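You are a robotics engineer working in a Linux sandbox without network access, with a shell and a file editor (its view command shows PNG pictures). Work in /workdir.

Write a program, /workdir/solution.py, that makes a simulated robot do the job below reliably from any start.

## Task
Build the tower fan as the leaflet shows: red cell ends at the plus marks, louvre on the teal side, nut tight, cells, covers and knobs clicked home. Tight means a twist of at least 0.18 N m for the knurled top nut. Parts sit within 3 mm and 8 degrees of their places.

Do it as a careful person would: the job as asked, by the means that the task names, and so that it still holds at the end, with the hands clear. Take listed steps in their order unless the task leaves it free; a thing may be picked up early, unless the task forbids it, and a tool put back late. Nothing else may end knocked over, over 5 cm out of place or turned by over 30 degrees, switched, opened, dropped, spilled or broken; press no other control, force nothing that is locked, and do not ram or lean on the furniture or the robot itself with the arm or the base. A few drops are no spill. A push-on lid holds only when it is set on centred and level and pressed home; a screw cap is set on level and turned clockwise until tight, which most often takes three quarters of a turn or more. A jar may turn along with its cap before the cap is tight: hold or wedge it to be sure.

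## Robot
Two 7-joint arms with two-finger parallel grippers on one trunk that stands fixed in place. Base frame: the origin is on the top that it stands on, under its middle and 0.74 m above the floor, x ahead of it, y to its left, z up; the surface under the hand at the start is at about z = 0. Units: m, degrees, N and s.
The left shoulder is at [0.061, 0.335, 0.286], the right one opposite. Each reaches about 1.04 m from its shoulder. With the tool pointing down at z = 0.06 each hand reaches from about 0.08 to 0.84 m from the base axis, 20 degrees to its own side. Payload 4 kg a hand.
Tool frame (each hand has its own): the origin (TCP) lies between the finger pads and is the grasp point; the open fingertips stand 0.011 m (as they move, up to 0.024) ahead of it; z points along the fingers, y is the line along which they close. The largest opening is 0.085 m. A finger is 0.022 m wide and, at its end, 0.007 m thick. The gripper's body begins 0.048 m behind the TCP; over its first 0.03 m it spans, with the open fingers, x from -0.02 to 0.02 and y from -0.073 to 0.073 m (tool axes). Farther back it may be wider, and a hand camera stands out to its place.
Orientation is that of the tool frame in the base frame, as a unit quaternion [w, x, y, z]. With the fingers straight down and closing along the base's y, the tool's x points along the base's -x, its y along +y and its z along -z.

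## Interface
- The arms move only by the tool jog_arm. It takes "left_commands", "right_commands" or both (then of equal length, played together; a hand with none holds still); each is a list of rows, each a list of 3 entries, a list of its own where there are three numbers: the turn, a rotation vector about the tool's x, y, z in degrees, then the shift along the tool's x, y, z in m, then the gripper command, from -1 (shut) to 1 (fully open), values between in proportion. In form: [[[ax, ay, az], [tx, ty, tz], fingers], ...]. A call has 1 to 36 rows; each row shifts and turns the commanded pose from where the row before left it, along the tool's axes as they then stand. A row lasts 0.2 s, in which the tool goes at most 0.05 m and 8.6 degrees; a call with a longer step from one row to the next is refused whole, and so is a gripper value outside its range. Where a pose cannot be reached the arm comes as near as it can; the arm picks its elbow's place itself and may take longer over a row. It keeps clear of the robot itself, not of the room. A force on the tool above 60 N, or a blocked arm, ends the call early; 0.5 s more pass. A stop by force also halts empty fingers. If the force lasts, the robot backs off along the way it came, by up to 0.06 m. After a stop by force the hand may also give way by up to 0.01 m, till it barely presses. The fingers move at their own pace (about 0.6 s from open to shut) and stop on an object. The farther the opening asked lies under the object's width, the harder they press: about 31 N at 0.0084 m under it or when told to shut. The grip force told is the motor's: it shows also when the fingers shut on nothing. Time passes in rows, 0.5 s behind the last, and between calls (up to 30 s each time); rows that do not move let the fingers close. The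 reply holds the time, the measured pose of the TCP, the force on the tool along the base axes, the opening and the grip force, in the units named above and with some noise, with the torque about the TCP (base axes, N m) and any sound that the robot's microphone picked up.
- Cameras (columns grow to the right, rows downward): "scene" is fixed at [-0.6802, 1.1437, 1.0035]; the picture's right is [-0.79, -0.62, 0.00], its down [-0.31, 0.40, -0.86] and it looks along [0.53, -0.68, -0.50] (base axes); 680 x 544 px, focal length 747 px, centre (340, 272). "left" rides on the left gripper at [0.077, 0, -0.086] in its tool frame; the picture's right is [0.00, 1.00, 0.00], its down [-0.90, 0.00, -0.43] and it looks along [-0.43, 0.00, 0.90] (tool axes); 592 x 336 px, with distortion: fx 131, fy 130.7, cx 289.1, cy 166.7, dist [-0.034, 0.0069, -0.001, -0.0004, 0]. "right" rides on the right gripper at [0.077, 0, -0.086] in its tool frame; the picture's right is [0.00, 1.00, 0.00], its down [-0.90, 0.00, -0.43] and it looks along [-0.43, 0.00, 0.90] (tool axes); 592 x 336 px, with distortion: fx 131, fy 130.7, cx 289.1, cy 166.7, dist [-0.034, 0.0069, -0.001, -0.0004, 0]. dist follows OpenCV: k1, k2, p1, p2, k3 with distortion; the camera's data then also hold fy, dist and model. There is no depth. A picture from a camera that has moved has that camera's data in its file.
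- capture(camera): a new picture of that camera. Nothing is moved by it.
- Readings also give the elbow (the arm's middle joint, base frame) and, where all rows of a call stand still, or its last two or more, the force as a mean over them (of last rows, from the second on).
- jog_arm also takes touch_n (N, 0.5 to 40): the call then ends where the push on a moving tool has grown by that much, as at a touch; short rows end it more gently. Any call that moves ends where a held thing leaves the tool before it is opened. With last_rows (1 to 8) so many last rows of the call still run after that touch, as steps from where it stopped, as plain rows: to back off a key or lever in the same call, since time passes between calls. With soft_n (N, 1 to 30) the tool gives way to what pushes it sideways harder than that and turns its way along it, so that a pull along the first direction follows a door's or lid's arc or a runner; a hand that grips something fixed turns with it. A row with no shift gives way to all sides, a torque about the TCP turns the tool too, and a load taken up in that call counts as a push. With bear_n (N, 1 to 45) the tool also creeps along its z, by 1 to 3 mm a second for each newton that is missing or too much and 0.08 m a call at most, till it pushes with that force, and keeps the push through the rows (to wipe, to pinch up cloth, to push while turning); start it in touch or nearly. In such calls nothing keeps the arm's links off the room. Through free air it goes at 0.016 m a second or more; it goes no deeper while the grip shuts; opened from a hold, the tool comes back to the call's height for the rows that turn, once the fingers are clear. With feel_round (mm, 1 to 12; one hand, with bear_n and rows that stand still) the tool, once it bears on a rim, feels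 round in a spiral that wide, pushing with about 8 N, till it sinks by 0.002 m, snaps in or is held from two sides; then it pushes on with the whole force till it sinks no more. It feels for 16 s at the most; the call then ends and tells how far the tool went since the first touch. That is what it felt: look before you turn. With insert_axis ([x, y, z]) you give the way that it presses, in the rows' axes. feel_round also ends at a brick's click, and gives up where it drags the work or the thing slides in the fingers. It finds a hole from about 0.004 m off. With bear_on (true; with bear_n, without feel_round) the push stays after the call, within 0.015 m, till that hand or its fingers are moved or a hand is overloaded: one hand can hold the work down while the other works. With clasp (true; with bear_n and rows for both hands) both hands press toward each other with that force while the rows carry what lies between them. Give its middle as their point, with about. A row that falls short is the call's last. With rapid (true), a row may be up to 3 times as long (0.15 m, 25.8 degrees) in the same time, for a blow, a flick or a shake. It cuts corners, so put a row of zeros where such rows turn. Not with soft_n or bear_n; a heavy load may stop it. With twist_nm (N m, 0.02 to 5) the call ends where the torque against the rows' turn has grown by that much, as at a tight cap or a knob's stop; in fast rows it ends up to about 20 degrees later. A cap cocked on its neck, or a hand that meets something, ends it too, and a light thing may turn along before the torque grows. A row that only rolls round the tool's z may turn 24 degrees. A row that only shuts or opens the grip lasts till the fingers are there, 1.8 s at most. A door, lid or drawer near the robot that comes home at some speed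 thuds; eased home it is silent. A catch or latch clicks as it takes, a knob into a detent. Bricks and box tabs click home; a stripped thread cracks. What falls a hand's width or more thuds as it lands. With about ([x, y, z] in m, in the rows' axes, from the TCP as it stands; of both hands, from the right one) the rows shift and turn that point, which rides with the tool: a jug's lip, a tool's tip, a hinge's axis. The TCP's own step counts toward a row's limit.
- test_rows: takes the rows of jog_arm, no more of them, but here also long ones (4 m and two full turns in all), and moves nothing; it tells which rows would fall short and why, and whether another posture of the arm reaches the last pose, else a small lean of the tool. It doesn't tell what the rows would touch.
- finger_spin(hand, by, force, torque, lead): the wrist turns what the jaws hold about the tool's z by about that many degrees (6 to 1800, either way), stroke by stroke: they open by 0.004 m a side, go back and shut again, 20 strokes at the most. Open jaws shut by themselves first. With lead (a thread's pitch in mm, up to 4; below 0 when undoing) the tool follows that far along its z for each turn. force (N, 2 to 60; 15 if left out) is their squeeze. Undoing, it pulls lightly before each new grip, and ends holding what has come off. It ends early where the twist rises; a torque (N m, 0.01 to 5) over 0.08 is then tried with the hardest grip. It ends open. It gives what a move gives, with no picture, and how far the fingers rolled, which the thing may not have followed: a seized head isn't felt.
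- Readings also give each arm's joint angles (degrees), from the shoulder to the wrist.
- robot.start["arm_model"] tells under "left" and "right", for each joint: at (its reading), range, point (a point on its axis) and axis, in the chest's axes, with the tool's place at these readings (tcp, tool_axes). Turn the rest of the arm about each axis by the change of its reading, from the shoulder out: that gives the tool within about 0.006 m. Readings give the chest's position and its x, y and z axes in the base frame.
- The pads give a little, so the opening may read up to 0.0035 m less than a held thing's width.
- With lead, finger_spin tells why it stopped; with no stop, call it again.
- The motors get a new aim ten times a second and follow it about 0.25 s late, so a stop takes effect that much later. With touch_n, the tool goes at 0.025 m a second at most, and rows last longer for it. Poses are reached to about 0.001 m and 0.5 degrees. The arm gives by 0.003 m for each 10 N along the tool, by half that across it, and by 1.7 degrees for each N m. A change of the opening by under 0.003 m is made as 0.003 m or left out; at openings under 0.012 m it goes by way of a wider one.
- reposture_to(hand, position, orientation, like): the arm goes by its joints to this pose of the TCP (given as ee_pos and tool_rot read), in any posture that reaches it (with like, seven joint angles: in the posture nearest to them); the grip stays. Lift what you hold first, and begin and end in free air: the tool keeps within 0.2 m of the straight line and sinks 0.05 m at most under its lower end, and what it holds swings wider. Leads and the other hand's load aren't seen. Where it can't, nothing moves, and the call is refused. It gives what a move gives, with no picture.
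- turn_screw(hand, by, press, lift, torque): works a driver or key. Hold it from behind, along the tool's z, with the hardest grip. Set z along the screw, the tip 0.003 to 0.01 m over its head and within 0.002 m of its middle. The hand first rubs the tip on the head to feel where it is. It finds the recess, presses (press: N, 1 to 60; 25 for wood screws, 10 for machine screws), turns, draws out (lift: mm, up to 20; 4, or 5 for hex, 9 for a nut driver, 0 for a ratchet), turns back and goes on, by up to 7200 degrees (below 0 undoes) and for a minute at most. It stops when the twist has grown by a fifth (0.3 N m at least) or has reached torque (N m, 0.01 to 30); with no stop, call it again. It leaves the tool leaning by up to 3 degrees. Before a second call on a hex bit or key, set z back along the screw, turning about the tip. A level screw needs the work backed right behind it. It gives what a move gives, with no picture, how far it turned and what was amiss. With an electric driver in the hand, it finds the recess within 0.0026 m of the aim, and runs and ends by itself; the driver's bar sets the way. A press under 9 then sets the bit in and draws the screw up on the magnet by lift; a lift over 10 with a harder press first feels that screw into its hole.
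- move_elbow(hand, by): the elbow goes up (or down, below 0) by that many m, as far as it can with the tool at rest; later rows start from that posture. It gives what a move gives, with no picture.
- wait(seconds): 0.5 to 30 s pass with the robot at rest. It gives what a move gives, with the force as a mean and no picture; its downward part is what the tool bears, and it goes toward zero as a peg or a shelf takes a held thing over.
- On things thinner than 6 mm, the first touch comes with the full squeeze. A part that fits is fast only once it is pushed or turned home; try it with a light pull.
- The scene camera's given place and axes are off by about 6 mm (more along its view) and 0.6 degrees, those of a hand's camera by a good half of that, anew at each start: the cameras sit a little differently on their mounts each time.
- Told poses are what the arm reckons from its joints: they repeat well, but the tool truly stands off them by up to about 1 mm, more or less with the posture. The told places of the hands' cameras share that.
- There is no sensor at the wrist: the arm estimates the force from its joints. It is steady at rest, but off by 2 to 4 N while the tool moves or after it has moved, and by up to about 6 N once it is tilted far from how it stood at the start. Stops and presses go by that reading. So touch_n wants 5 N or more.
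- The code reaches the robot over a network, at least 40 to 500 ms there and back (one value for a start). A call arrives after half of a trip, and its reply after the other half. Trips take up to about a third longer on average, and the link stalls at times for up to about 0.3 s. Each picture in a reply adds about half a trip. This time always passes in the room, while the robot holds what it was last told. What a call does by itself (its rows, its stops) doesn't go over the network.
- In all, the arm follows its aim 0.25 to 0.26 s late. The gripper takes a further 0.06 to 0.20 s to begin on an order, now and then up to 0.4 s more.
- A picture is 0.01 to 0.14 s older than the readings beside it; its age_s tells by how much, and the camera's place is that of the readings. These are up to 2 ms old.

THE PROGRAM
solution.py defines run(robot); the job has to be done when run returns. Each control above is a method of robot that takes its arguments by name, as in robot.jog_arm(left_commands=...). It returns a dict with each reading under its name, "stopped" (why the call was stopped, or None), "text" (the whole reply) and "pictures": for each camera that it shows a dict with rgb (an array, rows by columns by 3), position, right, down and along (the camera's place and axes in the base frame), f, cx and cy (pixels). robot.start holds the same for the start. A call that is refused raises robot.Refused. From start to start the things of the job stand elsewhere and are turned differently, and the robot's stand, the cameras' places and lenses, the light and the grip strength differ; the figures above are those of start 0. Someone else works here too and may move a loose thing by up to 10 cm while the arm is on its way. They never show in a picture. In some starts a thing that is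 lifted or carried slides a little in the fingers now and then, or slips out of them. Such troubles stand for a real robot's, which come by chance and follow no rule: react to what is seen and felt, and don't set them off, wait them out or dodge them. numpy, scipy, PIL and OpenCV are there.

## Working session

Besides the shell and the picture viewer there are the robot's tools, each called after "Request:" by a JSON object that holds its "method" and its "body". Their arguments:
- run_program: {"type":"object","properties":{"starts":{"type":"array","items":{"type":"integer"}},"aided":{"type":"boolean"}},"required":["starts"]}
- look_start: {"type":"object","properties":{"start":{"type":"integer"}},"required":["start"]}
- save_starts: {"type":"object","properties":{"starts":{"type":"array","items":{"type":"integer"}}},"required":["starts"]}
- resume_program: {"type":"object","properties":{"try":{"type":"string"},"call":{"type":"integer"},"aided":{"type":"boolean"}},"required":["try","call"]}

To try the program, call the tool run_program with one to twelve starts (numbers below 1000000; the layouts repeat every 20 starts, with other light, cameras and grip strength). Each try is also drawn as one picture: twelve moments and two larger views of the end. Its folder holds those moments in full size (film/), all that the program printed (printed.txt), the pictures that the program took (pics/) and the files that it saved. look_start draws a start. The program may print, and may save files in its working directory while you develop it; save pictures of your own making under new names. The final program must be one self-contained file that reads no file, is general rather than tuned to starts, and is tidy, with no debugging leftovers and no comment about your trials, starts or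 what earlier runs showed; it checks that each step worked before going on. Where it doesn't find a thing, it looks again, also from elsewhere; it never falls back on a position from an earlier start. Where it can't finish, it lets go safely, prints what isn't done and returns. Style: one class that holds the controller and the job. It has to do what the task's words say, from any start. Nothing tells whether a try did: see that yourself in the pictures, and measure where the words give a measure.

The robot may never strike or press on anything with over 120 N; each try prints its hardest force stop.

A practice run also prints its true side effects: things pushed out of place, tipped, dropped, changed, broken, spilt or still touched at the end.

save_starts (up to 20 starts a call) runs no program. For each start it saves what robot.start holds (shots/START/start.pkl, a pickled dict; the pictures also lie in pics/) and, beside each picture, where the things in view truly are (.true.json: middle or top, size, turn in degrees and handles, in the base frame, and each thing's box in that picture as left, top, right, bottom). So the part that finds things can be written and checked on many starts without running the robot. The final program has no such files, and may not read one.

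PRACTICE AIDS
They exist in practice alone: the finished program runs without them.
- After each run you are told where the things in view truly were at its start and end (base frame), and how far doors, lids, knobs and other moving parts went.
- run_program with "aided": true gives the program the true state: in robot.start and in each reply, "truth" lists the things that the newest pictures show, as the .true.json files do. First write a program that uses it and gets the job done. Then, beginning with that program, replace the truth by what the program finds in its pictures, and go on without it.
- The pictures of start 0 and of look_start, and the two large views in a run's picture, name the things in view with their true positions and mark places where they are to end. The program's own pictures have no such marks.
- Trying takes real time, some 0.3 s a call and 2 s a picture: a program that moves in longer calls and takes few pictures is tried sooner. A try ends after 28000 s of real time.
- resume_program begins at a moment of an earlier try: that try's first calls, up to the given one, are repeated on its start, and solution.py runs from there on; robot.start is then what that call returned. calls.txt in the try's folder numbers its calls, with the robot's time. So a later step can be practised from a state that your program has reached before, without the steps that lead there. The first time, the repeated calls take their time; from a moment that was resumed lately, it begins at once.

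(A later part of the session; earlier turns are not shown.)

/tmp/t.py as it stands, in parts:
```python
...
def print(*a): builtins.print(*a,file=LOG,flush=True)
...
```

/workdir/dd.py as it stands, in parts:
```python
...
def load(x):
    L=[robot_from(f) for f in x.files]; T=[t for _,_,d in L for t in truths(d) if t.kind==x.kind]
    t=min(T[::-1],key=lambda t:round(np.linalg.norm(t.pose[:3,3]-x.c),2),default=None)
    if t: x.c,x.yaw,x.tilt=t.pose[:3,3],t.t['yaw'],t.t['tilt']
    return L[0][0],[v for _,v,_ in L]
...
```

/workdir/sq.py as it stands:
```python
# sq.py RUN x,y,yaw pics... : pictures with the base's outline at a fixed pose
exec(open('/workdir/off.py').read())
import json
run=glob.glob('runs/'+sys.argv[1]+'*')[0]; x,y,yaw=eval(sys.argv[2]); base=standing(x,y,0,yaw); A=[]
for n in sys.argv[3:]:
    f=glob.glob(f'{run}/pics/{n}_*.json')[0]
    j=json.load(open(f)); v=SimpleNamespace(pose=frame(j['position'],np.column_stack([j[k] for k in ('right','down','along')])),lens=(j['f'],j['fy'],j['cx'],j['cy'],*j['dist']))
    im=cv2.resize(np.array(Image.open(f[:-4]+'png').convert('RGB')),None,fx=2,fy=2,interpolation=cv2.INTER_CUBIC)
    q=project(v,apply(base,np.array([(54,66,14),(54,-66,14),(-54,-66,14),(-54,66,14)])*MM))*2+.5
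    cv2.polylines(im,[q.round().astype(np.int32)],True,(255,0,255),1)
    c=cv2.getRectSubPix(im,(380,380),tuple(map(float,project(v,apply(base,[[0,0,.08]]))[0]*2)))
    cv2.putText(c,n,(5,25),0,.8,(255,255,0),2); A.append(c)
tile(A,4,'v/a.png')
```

Request:
{"method": "run_program", "body": {"starts": [197,198,199,200,201,202,203,204]}}

```text
start 197: the program ran to its end; ended at 1248 s after 549 calls; force stops 0; side effects: none; picture: runs/037_start197/film.png
truly, at the start (base frame, m): tower base middle [0.378, -0.202, 0.076], turned -17.0 degrees; ring motor middle [0.264, -0.091, 0.009], turned 166.0 degrees; top plate middle [0.383, -0.52, 0.011], turned 32.0 degrees; impeller drum middle [0.219, 0.168, 0.016], turned 43.0 degrees; impeller drum middle [0.351, 0.02, 0.016], turned -164.0 degrees; impeller drum middle [0.129, -0.024, 0.016], turned -151.0 degrees; grooved side middle [0.275, -0.428, 0.065], turned 85.0 degrees; grooved side middle [0.27, -0.477, 0.065], turned -95.0 degrees; slatted louvre middle [0.242, -0.556, 0.065], turned -95.0 degrees; intake mesh middle [0.29, -0.56, 0.065], turned -95.0 degrees; knurled top nut middle [0.133, -0.469, 0.01], turned -17.0 degrees; tower cell middle [0.203, -0.217, 0.009], turned -42.0 degrees; cell cover middle [0.122, 0.128, 0.011], turned -72.0 degrees; fluted knob middle [0.078, -0.449, 0.007], turned -66.0 degrees; tower cell middle [0.206, 0.002, 0.009], turned -60.0 degrees; cell cover middle [0.282, 0.093, 0.011], turned 91.0 degrees
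truly, at the end (base frame, m): tower base middle [0.377, -0.202, 0.076], turned -20.0 degrees; top plate middle [0.378, -0.202, 0.137], turned 160.0 degrees; grooved side middle [0.35, -0.193, 0.073], turned 160.0 degrees; grooved side middle [0.405, -0.212, 0.073], turned -20.0 degrees; slatted louvre middle [0.37, -0.223, 0.073], turned -20.0 degrees; intake mesh middle [0.385, -0.181, 0.073], turned -20.0 degrees; knurled top nut middle [0.377, -0.202, 0.15], turned -8.0 degrees; cell cover middle [0.393, -0.159, 0.025], turned 160.0 degrees; fluted knob middle [0.353, -0.193, 0.147], turned -12.0 degrees; cell cover middle [0.362, -0.245, 0.025], turned -20.0 degrees; fluted knob middle [0.402, -0.21, 0.147], turned -10.0 degrees; slotted block middle [0.268, -0.502, 0.012], turned -95.0 degrees; carton of louvres middle [0.593, -0.525, 0.085], turned -89.0 degrees; carton of trim rings middle [0.599, 0.555, 0.055], turned -88.0 degrees

start 198: the program ran to its end; ended at 1487 s after 575 calls; force stops 0; side effects: none; picture: runs/037_start198/film.png
truly, at the start (base frame, m): tower base middle [0.205, -0.132, 0.076], turned 73.0 degrees; ring motor middle [0.347, 0.386, 0.009], turned -77.0 degrees; top plate middle [0.373, -0.151, 0.011], turned -40.0 degrees; impeller drum middle [0.434, 0.135, 0.016], turned 135.0 degrees; impeller drum middle [0.246, 0.262, 0.016], turned -176.0 degrees; impeller drum middle [0.393, 0.041, 0.016], turned -81.0 degrees; grooved side middle [0.418, -0.302, 0.065], turned 87.0 degrees; grooved side middle [0.415, -0.352, 0.065], turned -93.0 degrees; slatted louvre middle [0.389, -0.432, 0.065], turned -93.0 degrees; intake mesh middle [0.437, -0.435, 0.065], turned -93.0 degrees; knurled top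 nut middle [0.286, -0.309, 0.01], turned 67.0 degrees; tower cell middle [0.173, 0.173, 0.009], turned 12.0 degrees; cell cover middle [0.14, 0.268, 0.011], turned -75.0 degrees; fluted knob middle [0.149, -0.334, 0.007], turned 31.0 degrees; tower cell middle [0.304, 0.105, 0.009], turned -82.0 degrees; cell cover middle [0.354, 0.205, 0.011], turned -120.0 degrees
truly, at the end (base frame, m): tower base middle [0.212, -0.125, 0.076], turned 80.0 degrees; top plate middle [0.212, -0.125, 0.137], turned -100.0 degrees; grooved side middle [0.217, -0.096, 0.073], turned 80.0 degrees; grooved side middle [0.208, -0.153, 0.073], turned -100.0 degrees; slatted louvre middle [0.234, -0.128, 0.073], turned -100.0 degrees; intake mesh middle [0.19, -0.121, 0.073], turned 80.0 degrees; knurled top nut middle [0.212, -0.125, 0.15], turned 26.0 degrees; cell cover middle [0.167, -0.117, 0.025], turned 80.0 degrees; fluted knob middle [0.216, -0.1, 0.147], turned -107.0 degrees; cell cover middle [0.258, -0.132, 0.025], turned 80.0 degrees; fluted knob middle [0.208, -0.151, 0.147], turned 67.0 degrees; carton of louvres middle [0.593, -0.425, 0.085], turned -89.0 degrees; slotted block middle [0.413, -0.377, 0.012], turned -93.0 degrees; carton of drums middle [0.593, 0.425, 0.055], turned -92.0 degrees

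start 199: the program ran to its end; ended at 1242 s after 562 calls; force stops 0; side effects: none; picture: runs/037_start199/film.png
truly, at the start (base frame, m): tower base middle [0.25, -0.161, 0.076], turned -1.0 degrees; ring motor middle [0.385, -0.048, 0.009], turned 99.0 degrees; top plate middle [0.226, -0.314, 0.011], turned 94.0 degrees; impeller drum middle [0.347, 0.17, 0.016], turned -169.0 degrees; impeller drum middle [0.418, 0.135, 0.016], turned 54.0 degrees; impeller drum middle [0.382, 0.25, 0.016], turned 9.0 degrees; grooved side middle [0.385, -0.353, 0.065], turned 102.0 degrees; grooved side middle [0.396, -0.402, 0.065], turned -78.0 degrees; slatted louvre middle [0.392, -0.486, 0.065], turned -78.0 degrees; intake mesh middle [0.439, -0.476, 0.065], turned -78.0 degrees; knurled top nut middle [0.174, -0.44, 0.01], turned 60.0 degrees; tower cell middle [0.113, -0.005, 0.009], turned 21.0 degrees; cell cover middle [0.148, 0.143, 0.011], turned -7.0 degrees; tower cell middle [0.314, 0.026, 0.009], turned 23.0 degrees; cell cover middle [0.231, 0.159, 0.011], turned -108.0 degrees; fluted knob middle [0.319, -0.495, 0.007], turned -76.0 degrees
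truly, at the end (base frame, m): tower base middle [0.249, -0.159, 0.076], turned -2.0 degrees; top plate middle [0.248, -0.16, 0.137], turned 178.0 degrees; grooved side middle [0.22, -0.158, 0.073], turned 178.0 degrees; grooved side middle [0.278, -0.16, 0.073], turned -2.0 degrees; slatted louvre middle [0.249, -0.182, 0.073], turned -2.0 degrees; intake mesh middle [0.249, -0.137, 0.073], turned -2.0 degrees; knurled top nut middle [0.249, -0.159, 0.15], turned 29.0 degrees; cell cover middle [0.247, -0.205, 0.025], turned -2.0 degrees; fluted knob middle [0.222, -0.159, 0.147], turned -11.0 degrees; cell cover middle [0.251, -0.113, 0.025], turned 178.0 degrees; fluted knob middle [0.274, -0.161, 0.147], turned -33.0 degrees; slotted block middle [0.401, -0.426, 0.012], turned -78.0 degrees; carton of louvres middle [0.593, -0.425, 0.085], turned -89.0 degrees; carton of drums middle [0.593, 0.425, 0.055], turned -92.0 degrees

start 200: the program ran to its end; ended at 1495 s after 670 calls; force stops 0; side effects: none; picture: runs/037_start200/film.png
truly, at the start (base frame, m): tower base middle [0.22, -0.071, 0.076], turned -7.0 degrees; ring motor middle [0.385, 0.344, 0.009], turned -140.0 degrees; top plate middle [0.217, -0.279, 0.011], turned 166.0 degrees; impeller drum middle [0.277, 0.064, 0.016], turned -124.0 degrees; impeller drum middle [0.063, 0.144, 0.016], turned -135.0 degrees; impeller drum middle [-0.006, 0.133, 0.016], turned 167.0 degrees; grooved side middle [0.37, -0.24, 0.065], turned 73.0 degrees; grooved side middle [0.356, -0.287, 0.065], turned -107.0 degrees; slatted louvre middle [0.312, -0.359, 0.065], turned -107.0 degrees; intake mesh middle [0.358, -0.373, 0.065], turned -107.0 degrees; knurled top nut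 middle [-0.033, -0.267, 0.01], turned 121.0 degrees; tower cell middle [0.175, 0.058, 0.009], turned 162.0 degrees; cell cover middle [0.146, 0.205, 0.011], turned -108.0 degrees; fluted knob middle [-0.048, -0.35, 0.007], turned 39.0 degrees; tower cell middle [0.279, 0.227, 0.009], turned -133.0 degrees; cell cover middle [0.195, 0.339, 0.011], turned -65.0 degrees
truly, at the end (base frame, m): tower base middle [0.223, -0.069, 0.076], turned -28.0 degrees; top plate middle [0.223, -0.069, 0.137], turned 152.0 degrees; grooved side middle [0.198, -0.056, 0.073], turned 152.0 degrees; grooved side middle [0.249, -0.082, 0.073], turned -28.0 degrees; slatted louvre middle [0.213, -0.088, 0.073], turned -27.0 degrees; intake mesh middle [0.234, -0.049, 0.073], turned -27.0 degrees; knurled top nut middle [0.223, -0.069, 0.15], turned -125.0 degrees; cell cover middle [0.245, -0.028, 0.025], turned -27.0 degrees; fluted knob middle [0.2, -0.057, 0.147], turned -109.0 degrees; cell cover middle [0.202, -0.109, 0.025], turned -28.0 degrees; fluted knob middle [0.246, -0.081, 0.147], turned -3.0 degrees; carton of drums middle [0.543, 0.525, 0.055], turned -92.0 degrees; carton of covers middle [0.549, -0.515, 0.055], turned -88.0 degrees; carton of louvres middle [0.543, -0.325, 0.085], turned -89.0 degrees; carton of ring motors middle [0.549, 0.335, 0.07], turned -91.0 degrees; slotted block middle [0.348, -0.311, 0.012], turned -107.0 degrees
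first knob: the base is not where it was
first knob: the base is not where it was
first knob: the base is not where it was

start 201: the program ran to its end; ended at 1339 s after 559 calls; force stops 0; side effects: none; picture: runs/037_start201/film.png
truly, at the start (base frame, m): tower base middle [0.074, -0.168, 0.076], turned -153.0 degrees; ring motor middle [0.324, -0.15, 0.009], turned -136.0 degrees; top plate middle [0.325, -0.528, 0.011], turned 105.0 degrees; impeller drum middle [0.24, -0.17, 0.016], turned 32.0 degrees; impeller drum middle [0.35, 0.228, 0.016], turned 168.0 degrees; grooved side middle [0.333, -0.268, 0.065], turned 77.0 degrees; grooved side middle [0.321, -0.317, 0.065], turned -103.0 degrees; slatted louvre middle [0.282, -0.391, 0.065], turned -103.0 degrees; intake mesh middle [0.328, -0.402, 0.065], turned -103.0 degrees; knurled top nut middle [0.216, -0.273, 0.01], turned -161.0 degrees; tower cell middle [0.143, 0.027, 0.009], turned 124.0 degrees; cell cover middle [0.141, 0.159, 0.011], turned -16.0 degrees; fluted knob middle [0.098, -0.433, 0.007], turned 130.0 degrees; tower cell middle [0.327, 0.101, 0.009], turned 76.0 degrees; cell cover middle [0.243, 0.302, 0.011], turned -68.0 degrees; fluted knob middle [0.177, -0.506, 0.007], turned -78.0 degrees
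truly, at the end (base frame, m): tower base middle [0.075, -0.169, 0.076], turned -153.0 degrees; top plate middle [0.074, -0.169, 0.137], turned -154.0 degrees; impeller drum middle [0.075, -0.169, 0.048], turned -8.0 degrees; impeller drum middle [0.075, -0.169, 0.112], turned -64.0 degrees; impeller drum middle [0.075, -0.168, 0.08], turned -105.0 degrees; grooved side middle [0.1, -0.156, 0.073], turned 27.0 degrees; grooved side middle [0.049, -0.182, 0.073], turned -153.0 degrees; slatted louvre middle [0.064, -0.148, 0.073], turned 27.0 degrees; intake mesh middle [0.085, -0.189, 0.073], turned 27.0 degrees; knurled top nut middle [0.075, -0.169, 0.15], turned 110.0 degrees; cell cover middle [0.054, -0.128, 0.025], turned 27.0 degrees; fluted knob middle [0.097, -0.157, 0.147], turned -143.0 degrees; cell cover middle [0.096, -0.21, 0.025], turned 27.0 degrees; fluted knob middle [0.051, -0.18, 0.147], turned -22.0 degrees; carton of louvres middle [0.543, -0.375, 0.085], turned -89.0 degrees; carton of drums middle [0.543, 0.475, 0.055], turned -92.0 degrees

start 202: the program ran to its end; ended at 1640 s after 759 calls; force stops 0; side effects: none; picture: runs/037_start202/film.png
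truly, at the start (base frame, m): tower base middle [0.28, -0.201, 0.076], turned -179.0 degrees; ring motor middle [0.347, 0.082, 0.009], turned -107.0 degrees; top plate middle [0.286, -0.341, 0.011], turned -177.0 degrees; impeller drum middle [0.418, -0.123, 0.016], turned 129.0 degrees; impeller drum middle [0.336, 0.152, 0.016], turned 174.0 degrees; impeller drum middle [0.404, 0.004, 0.016], turned -105.0 degrees; grooved side middle [0.273, -0.442, 0.065], turned 104.0 degrees; grooved side middle [0.286, -0.49, 0.065], turned -76.0 degrees; slatted louvre middle [0.285, -0.574, 0.065], turned -76.0 degrees; intake mesh middle [0.332, -0.562, 0.065], turned -76.0 degrees; knurled top nut middle [0.127, -0.495, 0.01], turned 22.0 degrees; tower cell middle [0.154, -0.014, 0.009], turned 137.0 degrees; cell cover middle [0.061, 0.112, 0.011], turned -98.0 degrees; fluted knob middle [0.195, -0.609, 0.007], turned 85.0 degrees; tower cell middle [0.251, 0.039, 0.009], turned 89.0 degrees; cell cover middle [0.177, 0.16, 0.011], turned 72.0 degrees
truly, at the end (base frame, m): tower base middle [0.281, -0.2, 0.076], turned -179.0 degrees; top plate middle [0.281, -0.2, 0.137], turned -179.0 degrees; impeller drum middle [0.281, -0.201, 0.112], turned 106.0 degrees; impeller drum middle [0.281, -0.2, 0.048], turned 160.0 degrees; impeller drum middle [0.281, -0.2, 0.08], turned 31.0 degrees; grooved side middle [0.252, -0.201, 0.073], turned -179.0 degrees; grooved side middle [0.31, -0.2, 0.073], turned 2.0 degrees; slatted louvre middle [0.28, -0.178, 0.073], turned 1.0 degrees; intake mesh middle [0.281, -0.223, 0.073], turned -179.0 degrees; knurled top nut middle [0.281, -0.2, 0.15], turned 42.0 degrees; cell cover middle [0.282, -0.246, 0.025], turned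 -179.0 degrees; fluted knob middle [0.255, -0.201, 0.147], turned 116.0 degrees; cell cover middle [0.28, -0.154, 0.025], turned 1.0 degrees; fluted knob middle [0.307, -0.2, 0.147], turned -104.0 degrees; slotted block middle [0.292, -0.514, 0.012], turned -76.0 degrees; carton of louvres middle [0.593, -0.525, 0.085], turned -89.0 degrees
third drum: the drum has left the fingers
mesh: the mesh has left the fingers

start 203: the program ran to its end; ended at 1339 s after 575 calls; force stops 0; side effects: none; picture: runs/037_start203/film.png
truly, at the start (base frame, m): tower base middle [0.333, -0.246, 0.076], turned 179.0 degrees; ring motor middle [0.353, -0.04, 0.009], turned -158.0 degrees; top plate middle [0.18, -0.318, 0.011], turned 9.0 degrees; impeller drum middle [0.214, -0.221, 0.016], turned 39.0 degrees; impeller drum middle [0.26, 0.085, 0.016], turned 115.0 degrees; impeller drum middle [0.126, -0.078, 0.016], turned -84.0 degrees; grooved side middle [0.31, -0.367, 0.065], turned 108.0 degrees; grooved side middle [0.326, -0.414, 0.065], turned -72.0 degrees; slatted louvre middle [0.332, -0.498, 0.065], turned -72.0 degrees; intake mesh middle [0.377, -0.483, 0.065], turned -72.0 degrees; knurled top nut middle [0.15, -0.469, 0.01], turned -52.0 degrees; tower cell middle [0.272, -0.066, 0.009], turned 5.0 degrees; cell cover middle [0.105, 0.128, 0.011], turned 114.0 degrees; fluted knob middle [0.209, -0.581, 0.007], turned -178.0 degrees; tower cell middle [0.219, 0.032, 0.009], turned 178.0 degrees; cell cover middle [0.35, 0.172, 0.011], turned 97.0 degrees
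truly, at the end (base frame, m): tower base middle [0.346, -0.241, 0.076], turned 179.0 degrees; top plate middle [0.346, -0.241, 0.137], turned -1.0 degrees; grooved side middle [0.375, -0.242, 0.073], turned -1.0 degrees; grooved side middle [0.317, -0.24, 0.073], turned 179.0 degrees; slatted louvre middle [0.346, -0.218, 0.073], turned -1.0 degrees; intake mesh middle [0.346, -0.263, 0.073], turned -1.0 degrees; knurled top nut middle [0.346, -0.241, 0.15], turned -34.0 degrees; cell cover middle [0.345, -0.287, 0.025], turned -1.0 degrees; fluted knob middle [0.32, -0.24, 0.147], turned -150.0 degrees; cell cover middle [0.347, -0.195, 0.025], turned -1.0 degrees; fluted knob middle [0.372, -0.242, 0.147], turned 129.0 degrees; slotted block middle [0.334, -0.438, 0.012], turned -72.0 degrees; carton of louvres middle [0.593, -0.525, 0.085], turned -89.0 degrees; carton of trim rings middle [0.599, 0.555, 0.055], turned -88.0 degrees

start 204: the program ran to its end; ended at 1920 s after 817 calls; force stops 0; side effects: none; picture: runs/037_start204/film.png
truly, at the start (base frame, m): tower base middle [0.217, -0.185, 0.076], turned 169.0 degrees; ring motor middle [0.367, -0.19, 0.009], turned -141.0 degrees; top plate middle [0.074, -0.567, 0.011], turned -121.0 degrees; impeller drum middle [0.342, 0.206, 0.016], turned -101.0 degrees; impeller drum middle [0.215, 0.324, 0.016], turned -114.0 degrees; impeller drum middle [0.421, 0.381, 0.016], turned -134.0 degrees; grooved side middle [0.35, -0.328, 0.065], turned 119.0 degrees; grooved side middle [0.374, -0.372, 0.065], turned -61.0 degrees; slatted louvre middle [0.394, -0.453, 0.065], turned -61.0 degrees; intake mesh middle [0.436, -0.43, 0.065], turned -61.0 degrees; tower cell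 middle [0.035, 0.111, 0.009], turned -144.0 degrees; cell cover middle [0.282, 0.109, 0.011], turned -105.0 degrees; fluted knob middle [0.18, -0.45, 0.007], turned -158.0 degrees; tower cell middle [0.244, -0.007, 0.009], turned -99.0 degrees; cell cover middle [0.2, 0.193, 0.011], turned -52.0 degrees; fluted knob middle [0.279, -0.437, 0.007], turned 161.0 degrees
truly, at the end (base frame, m): tower base middle [0.218, -0.185, 0.076], turned 169.0 degrees; top plate middle [0.218, -0.185, 0.137], turned -11.0 degrees; grooved side middle [0.19, -0.18, 0.073], turned 168.0 degrees; grooved side middle [0.247, -0.191, 0.073], turned -11.0 degrees; slatted louvre middle [0.223, -0.163, 0.073], turned -11.0 degrees; intake mesh middle [0.214, -0.208, 0.073], turned 169.0 degrees; knurled top nut middle [0.218, -0.185, 0.15], turned -97.0 degrees; cell cover middle [0.209, -0.23, 0.025], turned 169.0 degrees; fluted knob middle [0.244, -0.19, 0.147], turned -124.0 degrees; cell cover middle [0.227, -0.14, 0.025], turned -11.0 degrees; fluted knob middle [0.193, -0.18, 0.147], turned 179.0 degrees; slotted block middle [0.386, -0.394, 0.012], turned -61.0 degrees; carton of louvres middle [0.593, -0.425, 0.085], turned -89.0 degrees; carton of drums middle [0.593, 0.425, 0.055], turned -92.0 degrees
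nut: the nut is not where it was
nut: the nut is not where it was
nut: the nut is not where it was
```

```bash
cd /workdir && export OMP_NUM_THREADS=1 OPENBLAS_NUM_THREADS=1 && grep -n "finger_spin" runs/037_start200/calls.txt; python - <<'E'
import glob,json,re
fs=sorted(glob.glob('/workdir/runs/037_start200/pics/*.json'))
print(' '.join(f"{f.split('/')[-1][:5]}{[round(x*100) for x in json.load(open(f))['position']]}" for f in fs[-70:]))
E
```

```text
469:469 920.8 s finger_spin
479:479 969.9 s finger_spin
481:481 1003.1 s finger_spin
483:483 1036.4 s finger_spin
485:485 1069.6 s finger_spin
487:487 1110.8 s finger_spin
489:489 1126.9 s finger_spin
491:491 1139.5 s finger_spin
212_r[19, -2, 22] 222_r[28, 28, 10] 231_r[20, 5, 24] 234_r[20, 5, 21] 246_l[36, 15, 10] 255_l[31, 0, 24] 258_l[31, 0, 21] 269_l[17, 8, 10] 279_l[33, -2, 24] 282_l[33, -3, 22] 294_r[-4, 20, 16] 303_r[27, -1, 30] 306_r[26, -1, 27] 316_r[33, -38, 23] 325_r[34, -8, 36] 329_r[34, -8, 21] 339_r[31, -8, 30] 348_r[36, -26, 28] 358_r[21, -7, 41] 361_r[21, -7, 26] 375_l[28, -8, 27] 386_r[39, -38, 25] 394_r[23, -2, 39] 397_r[23, -1, 34] 407_r[30, -6, 27] 416_r[44, -40, 25] 424_r[23, 3, 39] 427_r[23, 3, 34] 438_r[17, -1, 30] 448_l[29, -30, 15] 457_l[30, -8, 29] 460_l[30, -8, 26] 470_l[30, -6, 29] 481_l[-3, -30, 18] 496_l[31, 15, 20] 500_l[36, 7, 17] 508_l[28, -12, 31] 511_l[28, -12, 28] 523_l[14, -6, 31] 547_r[26, -54, 12] 556_r[36, -9, 26] 561_r[36, -9, 26] 566_r[36, -9, 26] 582_l[36, 6, 38] 585_l[26, 11, 34] 588_l[39, 42, 38] 591_l[18, 64, 37] 594_l[-9, 63, 37] 599_l[-9, 15, 37] 603_l[29, 26, 37] 607_r[38, -9, 38] 610_r[21, -18, 34] 613_r[37, -43, 38] 617_r[20, -63, 37] 621_r[-10, -59, 37] 625_r[-10, -8, 37] 628_r[29, -33, 37] 636_r[31, 23, 12] 640_r[18, 21, 12] 645_r[16, 9, 12] 652_l[27, 3, 12] 656_l[36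, 12, 12] 663_l[36, 12, 12] 671_l[35, -13, 26] 674_l[35, -13, 23] 684_l[21, -15, 31] 693_l[-10, -25, 12] 703_l[30, -11, 26] 706_l[30, -11, 23] 717_l[16, -12, 31]
```

```bash
cd /workdir && export OMP_NUM_THREADS=1 OPENBLAS_NUM_THREADS=1 && python sq.py 037_start200 .22,-.071,-7 470 511 523 556 561 566 585 610 671 674 684 706; cat runs/037_start200/calls.txt | sed -n 490,535p | tr '\n' ';'
```

```text
490 1128.0 s jog_arm;491 1139.5 s finger_spin;492 1140.7 s jog_arm;493 1145.3 s jog_arm;494 1147.7 s jog_arm;495 1150.0 s jog_arm;496 1151.7 s jog_arm;497 1151.8 s capture;498 1152.7 s jog_arm;499 1155.3 s jog_arm;500 1156.7 s jog_arm;501 1157.9 s jog_arm;502 1159.3 s jog_arm;503 1161.7 s jog_arm;504 1163.7 s jog_arm;505 1164.9 s jog_arm;506 1165.0 s capture;507 1167.1 s jog_arm;508 1169.5 s jog_arm;509 1171.7 s jog_arm;510 1172.9 s jog_arm;511 1173.0 s capture;512 1175.0 s jog_arm;513 1177.3 s jog_arm;514 1178.7 s jog_arm;515 1179.9 s jog_arm;516 1180.0 s capture;517 1182.2 s jog_arm;518 1184.3 s jog_arm;519 1187.5 s jog_arm;520 1189.5 s jog_arm;521 1197.3 s jog_arm;522 1205.1 s jog_arm;523 1210.6 s jog_arm;524 1211.8 s jog_arm;525 1213.0 s jog_arm;526 1214.4 s jog_arm;527 1216.6 s jog_arm;528 1221.2 s jog_arm;529 1224.4 s jog_arm;530 1225.2 s jog_arm;531 1225.3 s capture;532 1229.2 s reposture_to;533 1230.0 s jog_arm;534 1230.1 s capture;535 1236.3 s reposture_to;
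```

View /workdir/v/a.png

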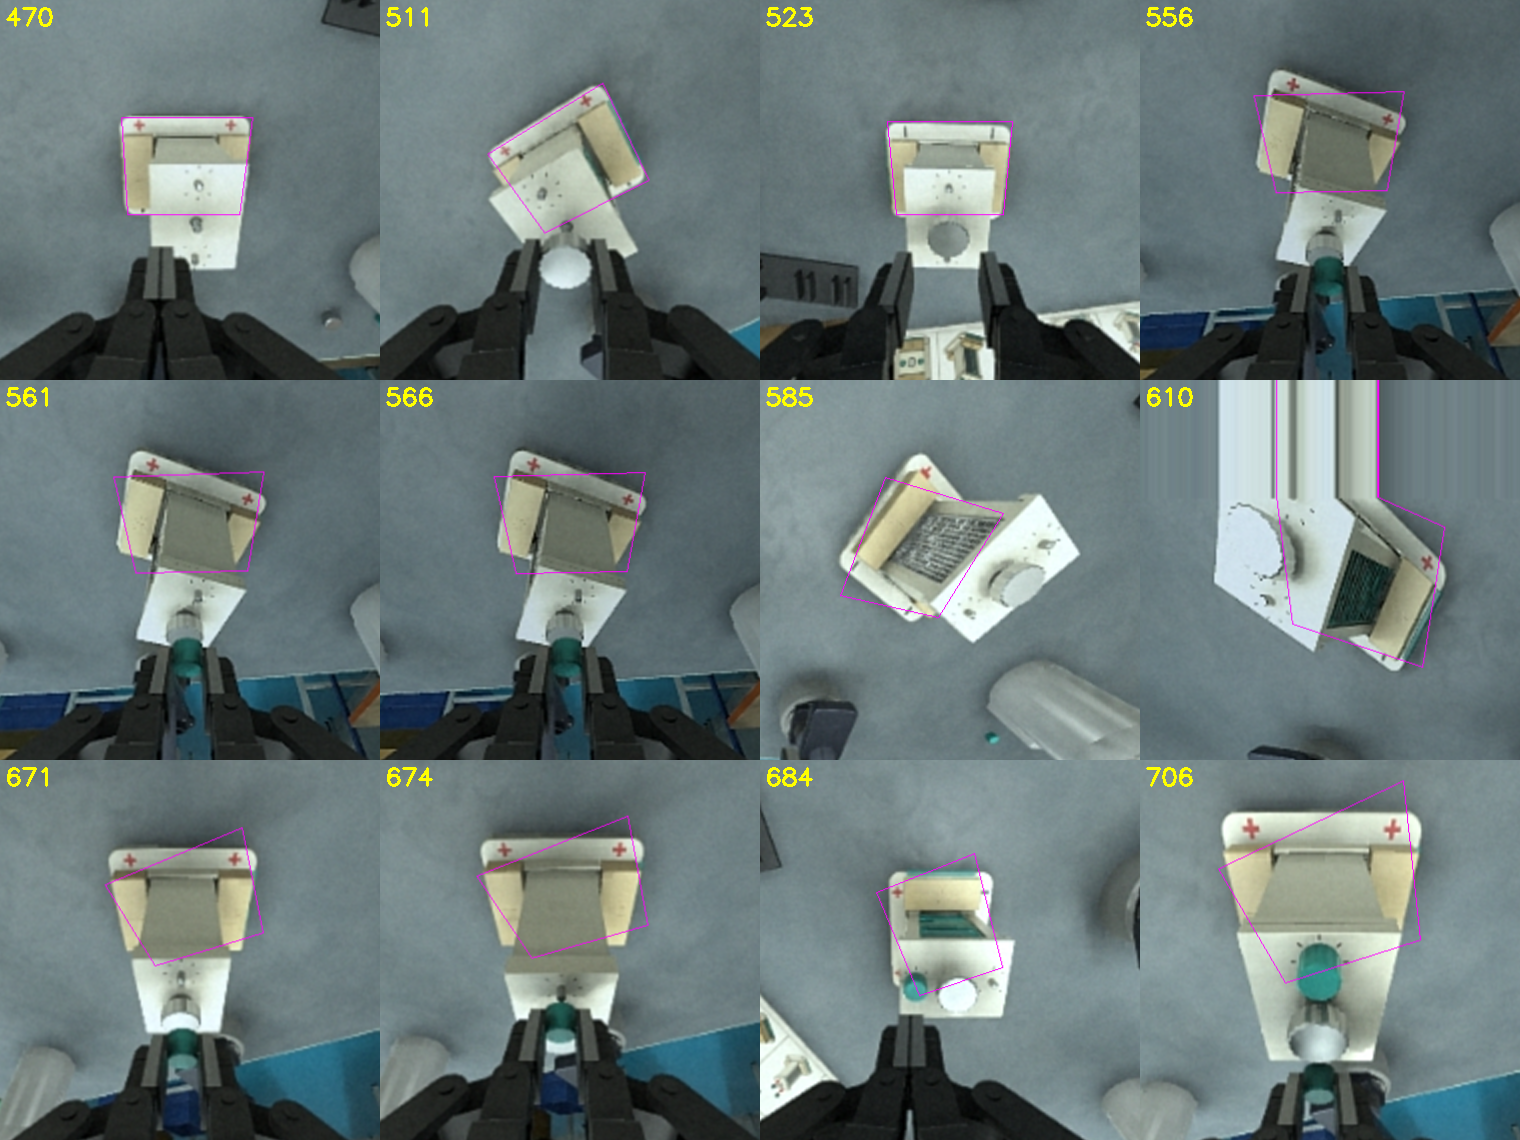

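```bash
cd /workdir && cat > solution.py <<'E'
def run(robot):
    t = robot.start["text"]
    print(robot.start["left_ee_pos"], robot.start["left_joint angles"], t[t.find("fingers rolled"):], t[:t.find("clock")])
E
grep -h finger_spin runs/032_start17[3-5]/log.txt | cut -c1-330
```

```text
  # 473 finger_spin {'hand': 'left', 'by': 360, 'force': 20, 'torque': 0.07, 'lead': 1.0} [251.2, -213.6, 178.7] z 154.8 F [0.5, 0.9, -0.2] Tz 0.04 w 0.0376 | fingers rolled: 360.0 strokes: 3
  # 483 finger_spin {'hand': 'left', 'by': 360, 'force': 20, 'torque': 0.07, 'lead': 1.0} [251.1, -214.1, 175.1] z None F [1.7, 0.1, -1.0] Tz -0.03 w 0.0381 | fingers rolled: 360.0 strokes: 3
  # 485 finger_spin {'hand': 'left', 'by': 360, 'force': 20, 'torque': 0.07, 'lead': 1.0} [250.8, -213.2, 174.7] z None F [0.0, 0.9, 0.1] Tz 0.05 w 0.0376 | fingers rolled: 360.0 strokes: 3
  # 487 finger_spin {'hand': 'left', 'by': 360, 'force': 20, 'torque': 0.07, 'lead': 1.0} [251.2, -213.7, 176.1] z None F [0.9, 0.6, 0.9] Tz -0.06 w 0.0381 | fingers rolled: 360.0 strokes: 3
  # 489 finger_spin {'hand': 'left', 'by': 360, 'force': 20, 'torque': 0.07, 'lead': 1.0} [251.1, -213.4, 175.4] z None F [0.2, -0.3, 1.3] Tz 0.01 w 0.0381 | fingers rolled: 360.0 strokes: 3
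  # 491 finger_spin {'hand': 'left', 'by': 360, 'force': 20, 'torque': 0.07, 'lead': 1.0} [251.5, -213.7, 175.1] z None F [-0.8, 1.4, 0.3] Tz 0.0 w 0.0376 | fingers rolled: 323.0 strokes: 4 stopped: the twist at the wrist rose to the torque asked for
  # 493 finger_spin {'hand': 'left', 'by': 120, 'force': 20, 'torque': 0.25, 'lead': 1.0} [251.1, -214.1, 176.6] z None F [0.0, -0.4, -1.0] Tz 0.12 w 0.0372 | fingers rolled: 48.0 strokes: 2 stopped: the twist at the wrist rose to the torque asked for
  # 495 finger_spin {'hand': 'left', 'by': 120, 'force': 20, 'torque': 0.25, 'lead': 1.0} [251.4, -214.1, 176.5] z None F [1.3, 0.1, 0.3] Tz -0.06 w 0.0361 | fingers rolled: 2.0 strokes: 2 stopped: the twist at the wrist rose to the torque asked for
  # 500 finger_spin {'hand': 'left', 'by': 360, 'force': 20, 'torque': 0.07, 'lead': 1.0} [212.2, -212.7, 178.0] z 154.7 F [1.1, -0.7, 0.1] Tz 0.02 w 0.0378 | fingers rolled: 360.0 strokes: 3
  # 510 finger_spin {'hand': 'left', 'by': 360, 'force': 20, 'torque': 0.07, 'lead': 1.0} [212.2, -212.9, 175.5] z None F [1.7, 0.0, 0.3] Tz -0.04 w 0.0374 | fingers rolled: 360.0 strokes: 3
  # 512 finger_spin {'hand': 'left', 'by': 360, 'force': 20, 'torque': 0.07, 'lead': 1.0} [211.7, -212.7, 175.7] z None F [2.5, -0.2, 1.2] Tz -0.06 w 0.0374 | fingers rolled: 360.0 strokes: 3
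  # 514 finger_spin {'hand': 'left', 'by': 360, 'force': 20, 'torque': 0.07, 'lead': 1.0} [212.0, -212.7, 175.9] z None F [3.5, 0.7, 1.6] Tz -0.06 w 0.0374 | fingers rolled: 360.0 strokes: 3
  # 516 finger_spin {'hand': 'left', 'by': 360, 'force': 20, 'torque': 0.07, 'lead': 1.0} [211.9, -212.8, 175.9] z None F [0.5, -1.4, 0.4] Tz 0.06 w 0.0374 | fingers rolled: 360.0 strokes: 3
  # 518 finger_spin {'hand': 'left', 'by': 360, 'force': 20, 'torque': 0.07, 'lead': 1.0} [211.6, -212.6, 176.2] z None F [0.6, -1.0, -0.1] Tz -0.02 w 0.0371 | fingers rolled: 324.0 strokes: 4 stopped: the twist at the wrist rose to the torque asked for
  # 520 finger_spin {'hand': 'left', 'by': 120, 'force': 20, 'torque': 0.25, 'lead': 1.0} [210.9, -213.3, 177.0] z None F [1.5, -0.1, 0.3] Tz -0.01 w 0.0363 | fingers rolled: 27.0 strokes: 2 stopped: the twist at the wrist rose to the torque asked for
  # 522 finger_spin {'hand': 'left', 'by': 120, 'force': 20, 'torque': 0.25, 'lead': 1.0} [211.8, -213.1, 176.5] z None F [1.4, -2.1, 0.1] Tz 0.02 w 0.0371 | fingers rolled: 2.0 strokes: 2 stopped: the twist at the wrist rose to the torque asked for
  # 531 finger_spin {'hand': 'left', 'by': 360, 'force': 20, 'torque': 0.07, 'lead': 1.0} [202.0, -27.5, 177.8] z 154.9 F [-1.0, -1.5, 1.7] Tz 0.11 w 0.0377 | fingers rolled: 360.0 strokes: 3
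  # 542 finger_spin {'hand': 'right', 'by': 360, 'force': 20, 'torque': 0.07, 'lead': 1.0} [202.1, -27.1, 177.6] z None F [-1.1, 0.4, 0.4] Tz -0.19 w 0.0377 | fingers rolled: 360.0 strokes: 4
  # 544 finger_spin {'hand': 'right', 'by': 360, 'force': 20, 'torque': 0.07, 'lead': 1.0} [202.1, -27.5, 177.1] z None F [1.4, 0.6, -1.1] Tz -0.09 w 0.0377 | fingers rolled: 360.0 strokes: 4
  # 546 finger_spin {'hand': 'right', 'by': 360, 'force': 20, 'torque': 0.07, 'lead': 1.0} [201.8, -28.3, 177.8] z None F [-1.6, 1.9, -1.0] Tz -0.1 w 0.0377 | fingers rolled: 360.0 strokes: 4
  # 548 finger_spin {'hand': 'right', 'by': 360, 'force': 20, 'torque': 0.07, 'lead': 1.0} [202.2, -27.5, 177.4] z None F [0.1, -0.3, 0.0] Tz -0.15 w 0.0371 | fingers rolled: 360.0 strokes: 4
  # 550 finger_spin {'hand': 'right', 'by': 360, 'force': 20, 'torque': 0.07, 'lead': 1.0} [201.8, -27.0, 176.6] z None F [-1.2, 0.4, -0.9] Tz -0.26 w 0.0371 | fingers rolled: 320.0 strokes: 4 stopped: the twist at the wrist rose to the torque asked for
  # 552 finger_spin {'hand': 'right', 'by': 120, 'force': 20, 'torque': 0.25, 'lead': 1.0} [201.5, -27.0, 177.7] z None F [-2.7, 1.6, -0.4] Tz -0.07 w 0.036 | fingers rolled: 27.0 strokes: 2 stopped: the twist at the wrist rose to the torque asked for
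  # 554 finger_spin {'hand': 'right', 'by': 120, 'force': 20, 'torque': 0.25, 'lead': 1.0} [202.4, -27.6, 177.7] z None F [-2.3, 0.1, -1.3] Tz -0.11 w 0.036 | fingers rolled: 2.0 strokes: 2 stopped: the twist at the wrist rose to the torque asked for
```

Request:
{"method": "resume_program", "body": {"try": "037_start200", "call": 485}}

```text
start 200: the program ran to its end; ended at 1070 s after 0 calls; force stops 0; side effects: none; picture: runs/038_start200/film.png
truly, at the start (base frame, m): tower base middle [0.22, -0.071, 0.076], turned -7.0 degrees; ring motor middle [0.385, 0.344, 0.009], turned -140.0 degrees; top plate middle [0.217, -0.279, 0.011], turned 166.0 degrees; impeller drum middle [0.277, 0.064, 0.016], turned -124.0 degrees; impeller drum middle [0.063, 0.144, 0.016], turned -135.0 degrees; impeller drum middle [-0.006, 0.133, 0.016], turned 167.0 degrees; grooved side middle [0.37, -0.24, 0.065], turned 73.0 degrees; grooved side middle [0.356, -0.287, 0.065], turned -107.0 degrees; slatted louvre middle [0.312, -0.359, 0.065], turned -107.0 degrees; intake mesh middle [0.358, -0.373, 0.065], turned -107.0 degrees; knurled top nut middle [-0.033, -0.267, 0.01], turned 121.0 degrees; tower cell middle [0.175, 0.058, 0.009], turned 162.0 degrees; cell cover middle [0.146, 0.205, 0.011], turned -108.0 degrees; fluted knob middle [-0.048, -0.35, 0.007], turned 39.0 degrees; tower cell middle [0.279, 0.227, 0.009], turned -133.0 degrees; cell cover middle [0.195, 0.339, 0.011], turned -65.0 degrees
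truly, at the end (base frame, m): tower base middle [0.222, -0.068, 0.076], turned -10.0 degrees; ring motor middle [0.222, -0.068, 0.023], turned 106.0 degrees; top plate middle [0.222, -0.069, 0.137], turned 170.0 degrees; impeller drum middle [0.222, -0.068, 0.048], turned -135.0 degrees; grooved side middle [0.194, -0.063, 0.073], turned 169.0 degrees; grooved side middle [0.25, -0.073, 0.073], turned -11.0 degrees; slatted louvre middle [0.218, -0.09, 0.073], turned -10.0 degrees; intake mesh middle [0.226, -0.046, 0.073], turned -10.0 degrees; knurled top nut middle [0.222, -0.068, 0.151], turned -66.0 degrees; tower cell middle [0.214, -0.114, 0.023], turned -10.0 degrees; cell cover middle [0.23, -0.023, 0.025], turned -10.0 degrees; fluted knob middle [-0.048, -0.35, 0.007], turned 39.0 degrees; tower cell middle [0.23, -0.023, 0.023], turned -10.0 degrees; cell cover middle [0.214, -0.113, 0.025], turned -10.0 degrees; fluted knob middle [0.176, -0.457, 0.007], turned -23.0 degrees; slotted block middle [0.348, -0.311, 0.012], turned -107.0 degrees
[0.2222, -0.0691, 0.1751] [35.2, 34.3, -50.2, 99.4, 29.9, 61.1, 93.0] fingers rolled: 360.0
strokes: 4
```

Request:
{"method": "resume_program", "body": {"try": "037_start200", "call": 487}}

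```text
start 200: the program ran to its end; ended at 1111 s after 0 calls; force stops 0; side effects: none; picture: runs/039_start200/film.png
truly, at the start (base frame, m): tower base middle [0.22, -0.071, 0.076], turned -7.0 degrees; ring motor middle [0.385, 0.344, 0.009], turned -140.0 degrees; top plate middle [0.217, -0.279, 0.011], turned 166.0 degrees; impeller drum middle [0.277, 0.064, 0.016], turned -124.0 degrees; impeller drum middle [0.063, 0.144, 0.016], turned -135.0 degrees; impeller drum middle [-0.006, 0.133, 0.016], turned 167.0 degrees; grooved side middle [0.37, -0.24, 0.065], turned 73.0 degrees; grooved side middle [0.356, -0.287, 0.065], turned -107.0 degrees; slatted louvre middle [0.312, -0.359, 0.065], turned -107.0 degrees; intake mesh middle [0.358, -0.373, 0.065], turned -107.0 degrees; knurled top nut middle [-0.033, -0.267, 0.01], turned 121.0 degrees; tower cell middle [0.175, 0.058, 0.009], turned 162.0 degrees; cell cover middle [0.146, 0.205, 0.011], turned -108.0 degrees; fluted knob middle [-0.048, -0.35, 0.007], turned 39.0 degrees; tower cell middle [0.279, 0.227, 0.009], turned -133.0 degrees; cell cover middle [0.195, 0.339, 0.011], turned -65.0 degrees
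truly, at the end (base frame, m): tower base middle [0.222, -0.068, 0.076], turned -11.0 degrees; top plate middle [0.222, -0.069, 0.137], turned 170.0 degrees; grooved side middle [0.194, -0.063, 0.073], turned 169.0 degrees; grooved side middle [0.251, -0.074, 0.073], turned -11.0 degrees; slatted louvre middle [0.218, -0.09, 0.073], turned -10.0 degrees; intake mesh middle [0.226, -0.046, 0.073], turned -10.0 degrees; knurled top nut middle [0.222, -0.068, 0.15], turned -58.0 degrees; cell cover middle [0.231, -0.023, 0.025], turned -10.0 degrees; fluted knob middle [-0.048, -0.35, 0.007], turned 39.0 degrees; cell cover middle [0.214, -0.114, 0.025], turned -10.0 degrees; fluted knob middle [0.176, -0.457, 0.007], turned -23.0 degrees; slotted block middle [0.348, -0.311, 0.012], turned -107.0 degrees; tower fan leaflet middle [0.557, 0.006, 0.133], turned -88.0 degrees; carton of covers middle [0.549, -0.515, 0.055], turned -88.0 degrees; carton of louvres middle [0.543, -0.325, 0.085], turned -89.0 degrees
[0.2225, -0.069, 0.1745] [45.6, 28.9, -32.4, 99.9, 18.3, 56.9, 35.7] fingers rolled: 328.0
strokes: 5
stopped: the twist at the wrist rose to the torque asked for
```

Request:
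{"method": "resume_program", "body": {"try": "037_start200", "call": 489}}

```text
start 200: the program ran to its end; ended at 1127 s after 0 calls; force stops 0; side effects: none; picture: runs/040_start200/film.png
truly, at the start (base frame, m): tower base middle [0.22, -0.071, 0.076], turned -7.0 degrees; ring motor middle [0.385, 0.344, 0.009], turned -140.0 degrees; top plate middle [0.217, -0.279, 0.011], turned 166.0 degrees; impeller drum middle [0.277, 0.064, 0.016], turned -124.0 degrees; impeller drum middle [0.063, 0.144, 0.016], turned -135.0 degrees; impeller drum middle [-0.006, 0.133, 0.016], turned 167.0 degrees; grooved side middle [0.37, -0.24, 0.065], turned 73.0 degrees; grooved side middle [0.356, -0.287, 0.065], turned -107.0 degrees; slatted louvre middle [0.312, -0.359, 0.065], turned -107.0 degrees; intake mesh middle [0.358, -0.373, 0.065], turned -107.0 degrees; knurled top nut middle [-0.033, -0.267, 0.01], turned 121.0 degrees; tower cell middle [0.175, 0.058, 0.009], turned 162.0 degrees; cell cover middle [0.146, 0.205, 0.011], turned -108.0 degrees; fluted knob middle [-0.048, -0.35, 0.007], turned 39.0 degrees; tower cell middle [0.279, 0.227, 0.009], turned -133.0 degrees; cell cover middle [0.195, 0.339, 0.011], turned -65.0 degrees
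truly, at the end (base frame, m): tower base middle [0.222, -0.069, 0.076], turned -24.0 degrees; top plate middle [0.221, -0.069, 0.137], turned 156.0 degrees; grooved side middle [0.195, -0.057, 0.073], turned 156.0 degrees; grooved side middle [0.248, -0.08, 0.073], turned -24.0 degrees; slatted louvre middle [0.212, -0.089, 0.073], turned -24.0 degrees; intake mesh middle [0.231, -0.048, 0.073], turned -24.0 degrees; knurled top nut middle [0.222, -0.069, 0.15], turned -120.0 degrees; cell cover middle [0.24, -0.027, 0.025], turned -24.0 degrees; fluted knob middle [-0.048, -0.35, 0.007], turned 39.0 degrees; cell cover middle [0.203, -0.111, 0.025], turned -24.0 degrees; fluted knob middle [0.176, -0.457, 0.007], turned -23.0 degrees; slotted block middle [0.348, -0.311, 0.012], turned -107.0 degrees; tower fan leaflet middle [0.557, 0.006, 0.133], turned -88.0 degrees; carton of covers middle [0.549, -0.515, 0.055], turned -88.0 degrees; carton of louvres middle [0.543, -0.325, 0.085], turned -89.0 degrees
[0.2217, -0.0693, 0.1746] [42.6, 29.6, -36.8, 100.3, 20.8, 56.8, 49.1] fingers rolled: 47.0
strokes: 2
stopped: the twist at the wrist rose to the torque asked for
```

Request:
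{"method": "resume_program", "body": {"try": "037_start200", "call": 491}}

```text
start 200: the program ran to its end; ended at 1140 s after 0 calls; force stops 0; side effects: none; picture: runs/041_start200/film.png
truly, at the start (base frame, m): tower base middle [0.22, -0.071, 0.076], turned -7.0 degrees; ring motor middle [0.385, 0.344, 0.009], turned -140.0 degrees; top plate middle [0.217, -0.279, 0.011], turned 166.0 degrees; impeller drum middle [0.277, 0.064, 0.016], turned -124.0 degrees; impeller drum middle [0.063, 0.144, 0.016], turned -135.0 degrees; impeller drum middle [-0.006, 0.133, 0.016], turned 167.0 degrees; grooved side middle [0.37, -0.24, 0.065], turned 73.0 degrees; grooved side middle [0.356, -0.287, 0.065], turned -107.0 degrees; slatted louvre middle [0.312, -0.359, 0.065], turned -107.0 degrees; intake mesh middle [0.358, -0.373, 0.065], turned -107.0 degrees; knurled top nut middle [-0.033, -0.267, 0.01], turned 121.0 degrees; tower cell middle [0.175, 0.058, 0.009], turned 162.0 degrees; cell cover middle [0.146, 0.205, 0.011], turned -108.0 degrees; fluted knob middle [-0.048, -0.35, 0.007], turned 39.0 degrees; tower cell middle [0.279, 0.227, 0.009], turned -133.0 degrees; cell cover middle [0.195, 0.339, 0.011], turned -65.0 degrees
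truly, at the end (base frame, m): tower base middle [0.223, -0.069, 0.076], turned -28.0 degrees; top plate middle [0.223, -0.069, 0.137], turned 152.0 degrees; grooved side middle [0.197, -0.055, 0.073], turned 152.0 degrees; grooved side middle [0.249, -0.082, 0.073], turned -28.0 degrees; slatted louvre middle [0.213, -0.088, 0.073], turned -27.0 degrees; intake mesh middle [0.234, -0.049, 0.073], turned -27.0 degrees; knurled top nut middle [0.223, -0.069, 0.15], turned -125.0 degrees; cell cover middle [0.245, -0.028, 0.025], turned -27.0 degrees; fluted knob middle [-0.048, -0.35, 0.007], turned 39.0 degrees; cell cover middle [0.202, -0.109, 0.025], turned -28.0 degrees; fluted knob middle [0.176, -0.457, 0.007], turned -23.0 degrees; slotted block middle [0.348, -0.311, 0.012], turned -107.0 degrees; tower fan leaflet middle [0.557, 0.006, 0.133], turned -88.0 degrees; carton of covers middle [0.549, -0.515, 0.055], turned -88.0 degrees; carton of louvres middle [0.543, -0.325, 0.085], turned -89.0 degrees
[0.2215, -0.0709, 0.1764] [42.3, 29.9, -37.7, 99.8, 21.4, 57.5, 51.9] fingers rolled: 1.0
strokes: 2
stopped: the twist at the wrist rose to the torque asked for
```

```bash
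cd /workdir && for f in runs/0[23][0-9]_start1*/log.txt; do [ -f $f ] && echo "${f:5:12} $(grep finger_spin $f | grep "'torque': 0.25" | sed -E 's/.*rolled: ([0-9.]+) strokes: ([0-9]+) ?(.*)/\1:\3/; s/stopped: the twist at the wrist rose to the torque asked for/T/' | cut -c1-90 | tr '\n' ' ')"; done | awk '{printf "%s | ", $0} END {print ""}' | sed 's/_start/ /g; s/\.0//g'
```

```text
023 127 38:T 2:T  | 023 128 37:T 2:T  | 023 129 27:T 2:T  | 023 130 27:T 1:T  | 023 131  | 023 132 47:T 2:T  | 023 133  | 023 134 37:T 1:T  | 023 135 27:T 1:T  | 023 136 47:T 2:T  | 027 137 37:T 2:T  | 027 138 38:T 2:T  | 027 139 47:T 2:T  | 027 140 38:T 2:T  | 027 141 37:T 1:T  | 027 142 42:T 2:T  | 027 143 47:T 2:T  | 027 144 47:T 2:T  | 027 145 37:T 2:T  | 027 146 37:T 2:T  | 027 147 37:T 2:T  | 027 148 38:T 2:T  | 028 149 37:T 1:T  | 028 150 37:T 2:T  | 028 151 47:T 2:T  | 028 152 47:T 2:T  | 028 153 47:T 2:T  | 028 154 48:T 1:T  | 028 155 32:T 2:T  | 028 156 47:T 2:T  | 028 157 37:T 2:T  | 028 158 37:T 2:T  | 028 159  | 028 160  | 031 161 37:T 1:T  | 031 162 37:T 1:T  | 031 163 27:T 2:T  | 031 164 55:T 2:T  | 031 165 37:T 1:T  | 031 166 37:T 2:T  | 031 167 37:T 2:T  | 031 168 37:T 2:T  | 031 169 37:T 2:T  | 031 170 61:T 2:T  | 031 171 37:T 2:T  | 031 172 37:T 2:T  | 032 173 48:T 2:T  | 032 174 27:T 2:T  | 032 175 27:T 2:T  | 032 176 44:T 2:T  | 032 177 67:T 1:T  | 032 178 37:T 1:T  | 032 179 37:T 2:T  | 032 180 37:T 2:T  | 032 181 37:T 2:T  | 032 182 47:T 2:T  | 032 183 47:T 2:T  | 032 184 37:T 2:T  | 
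```

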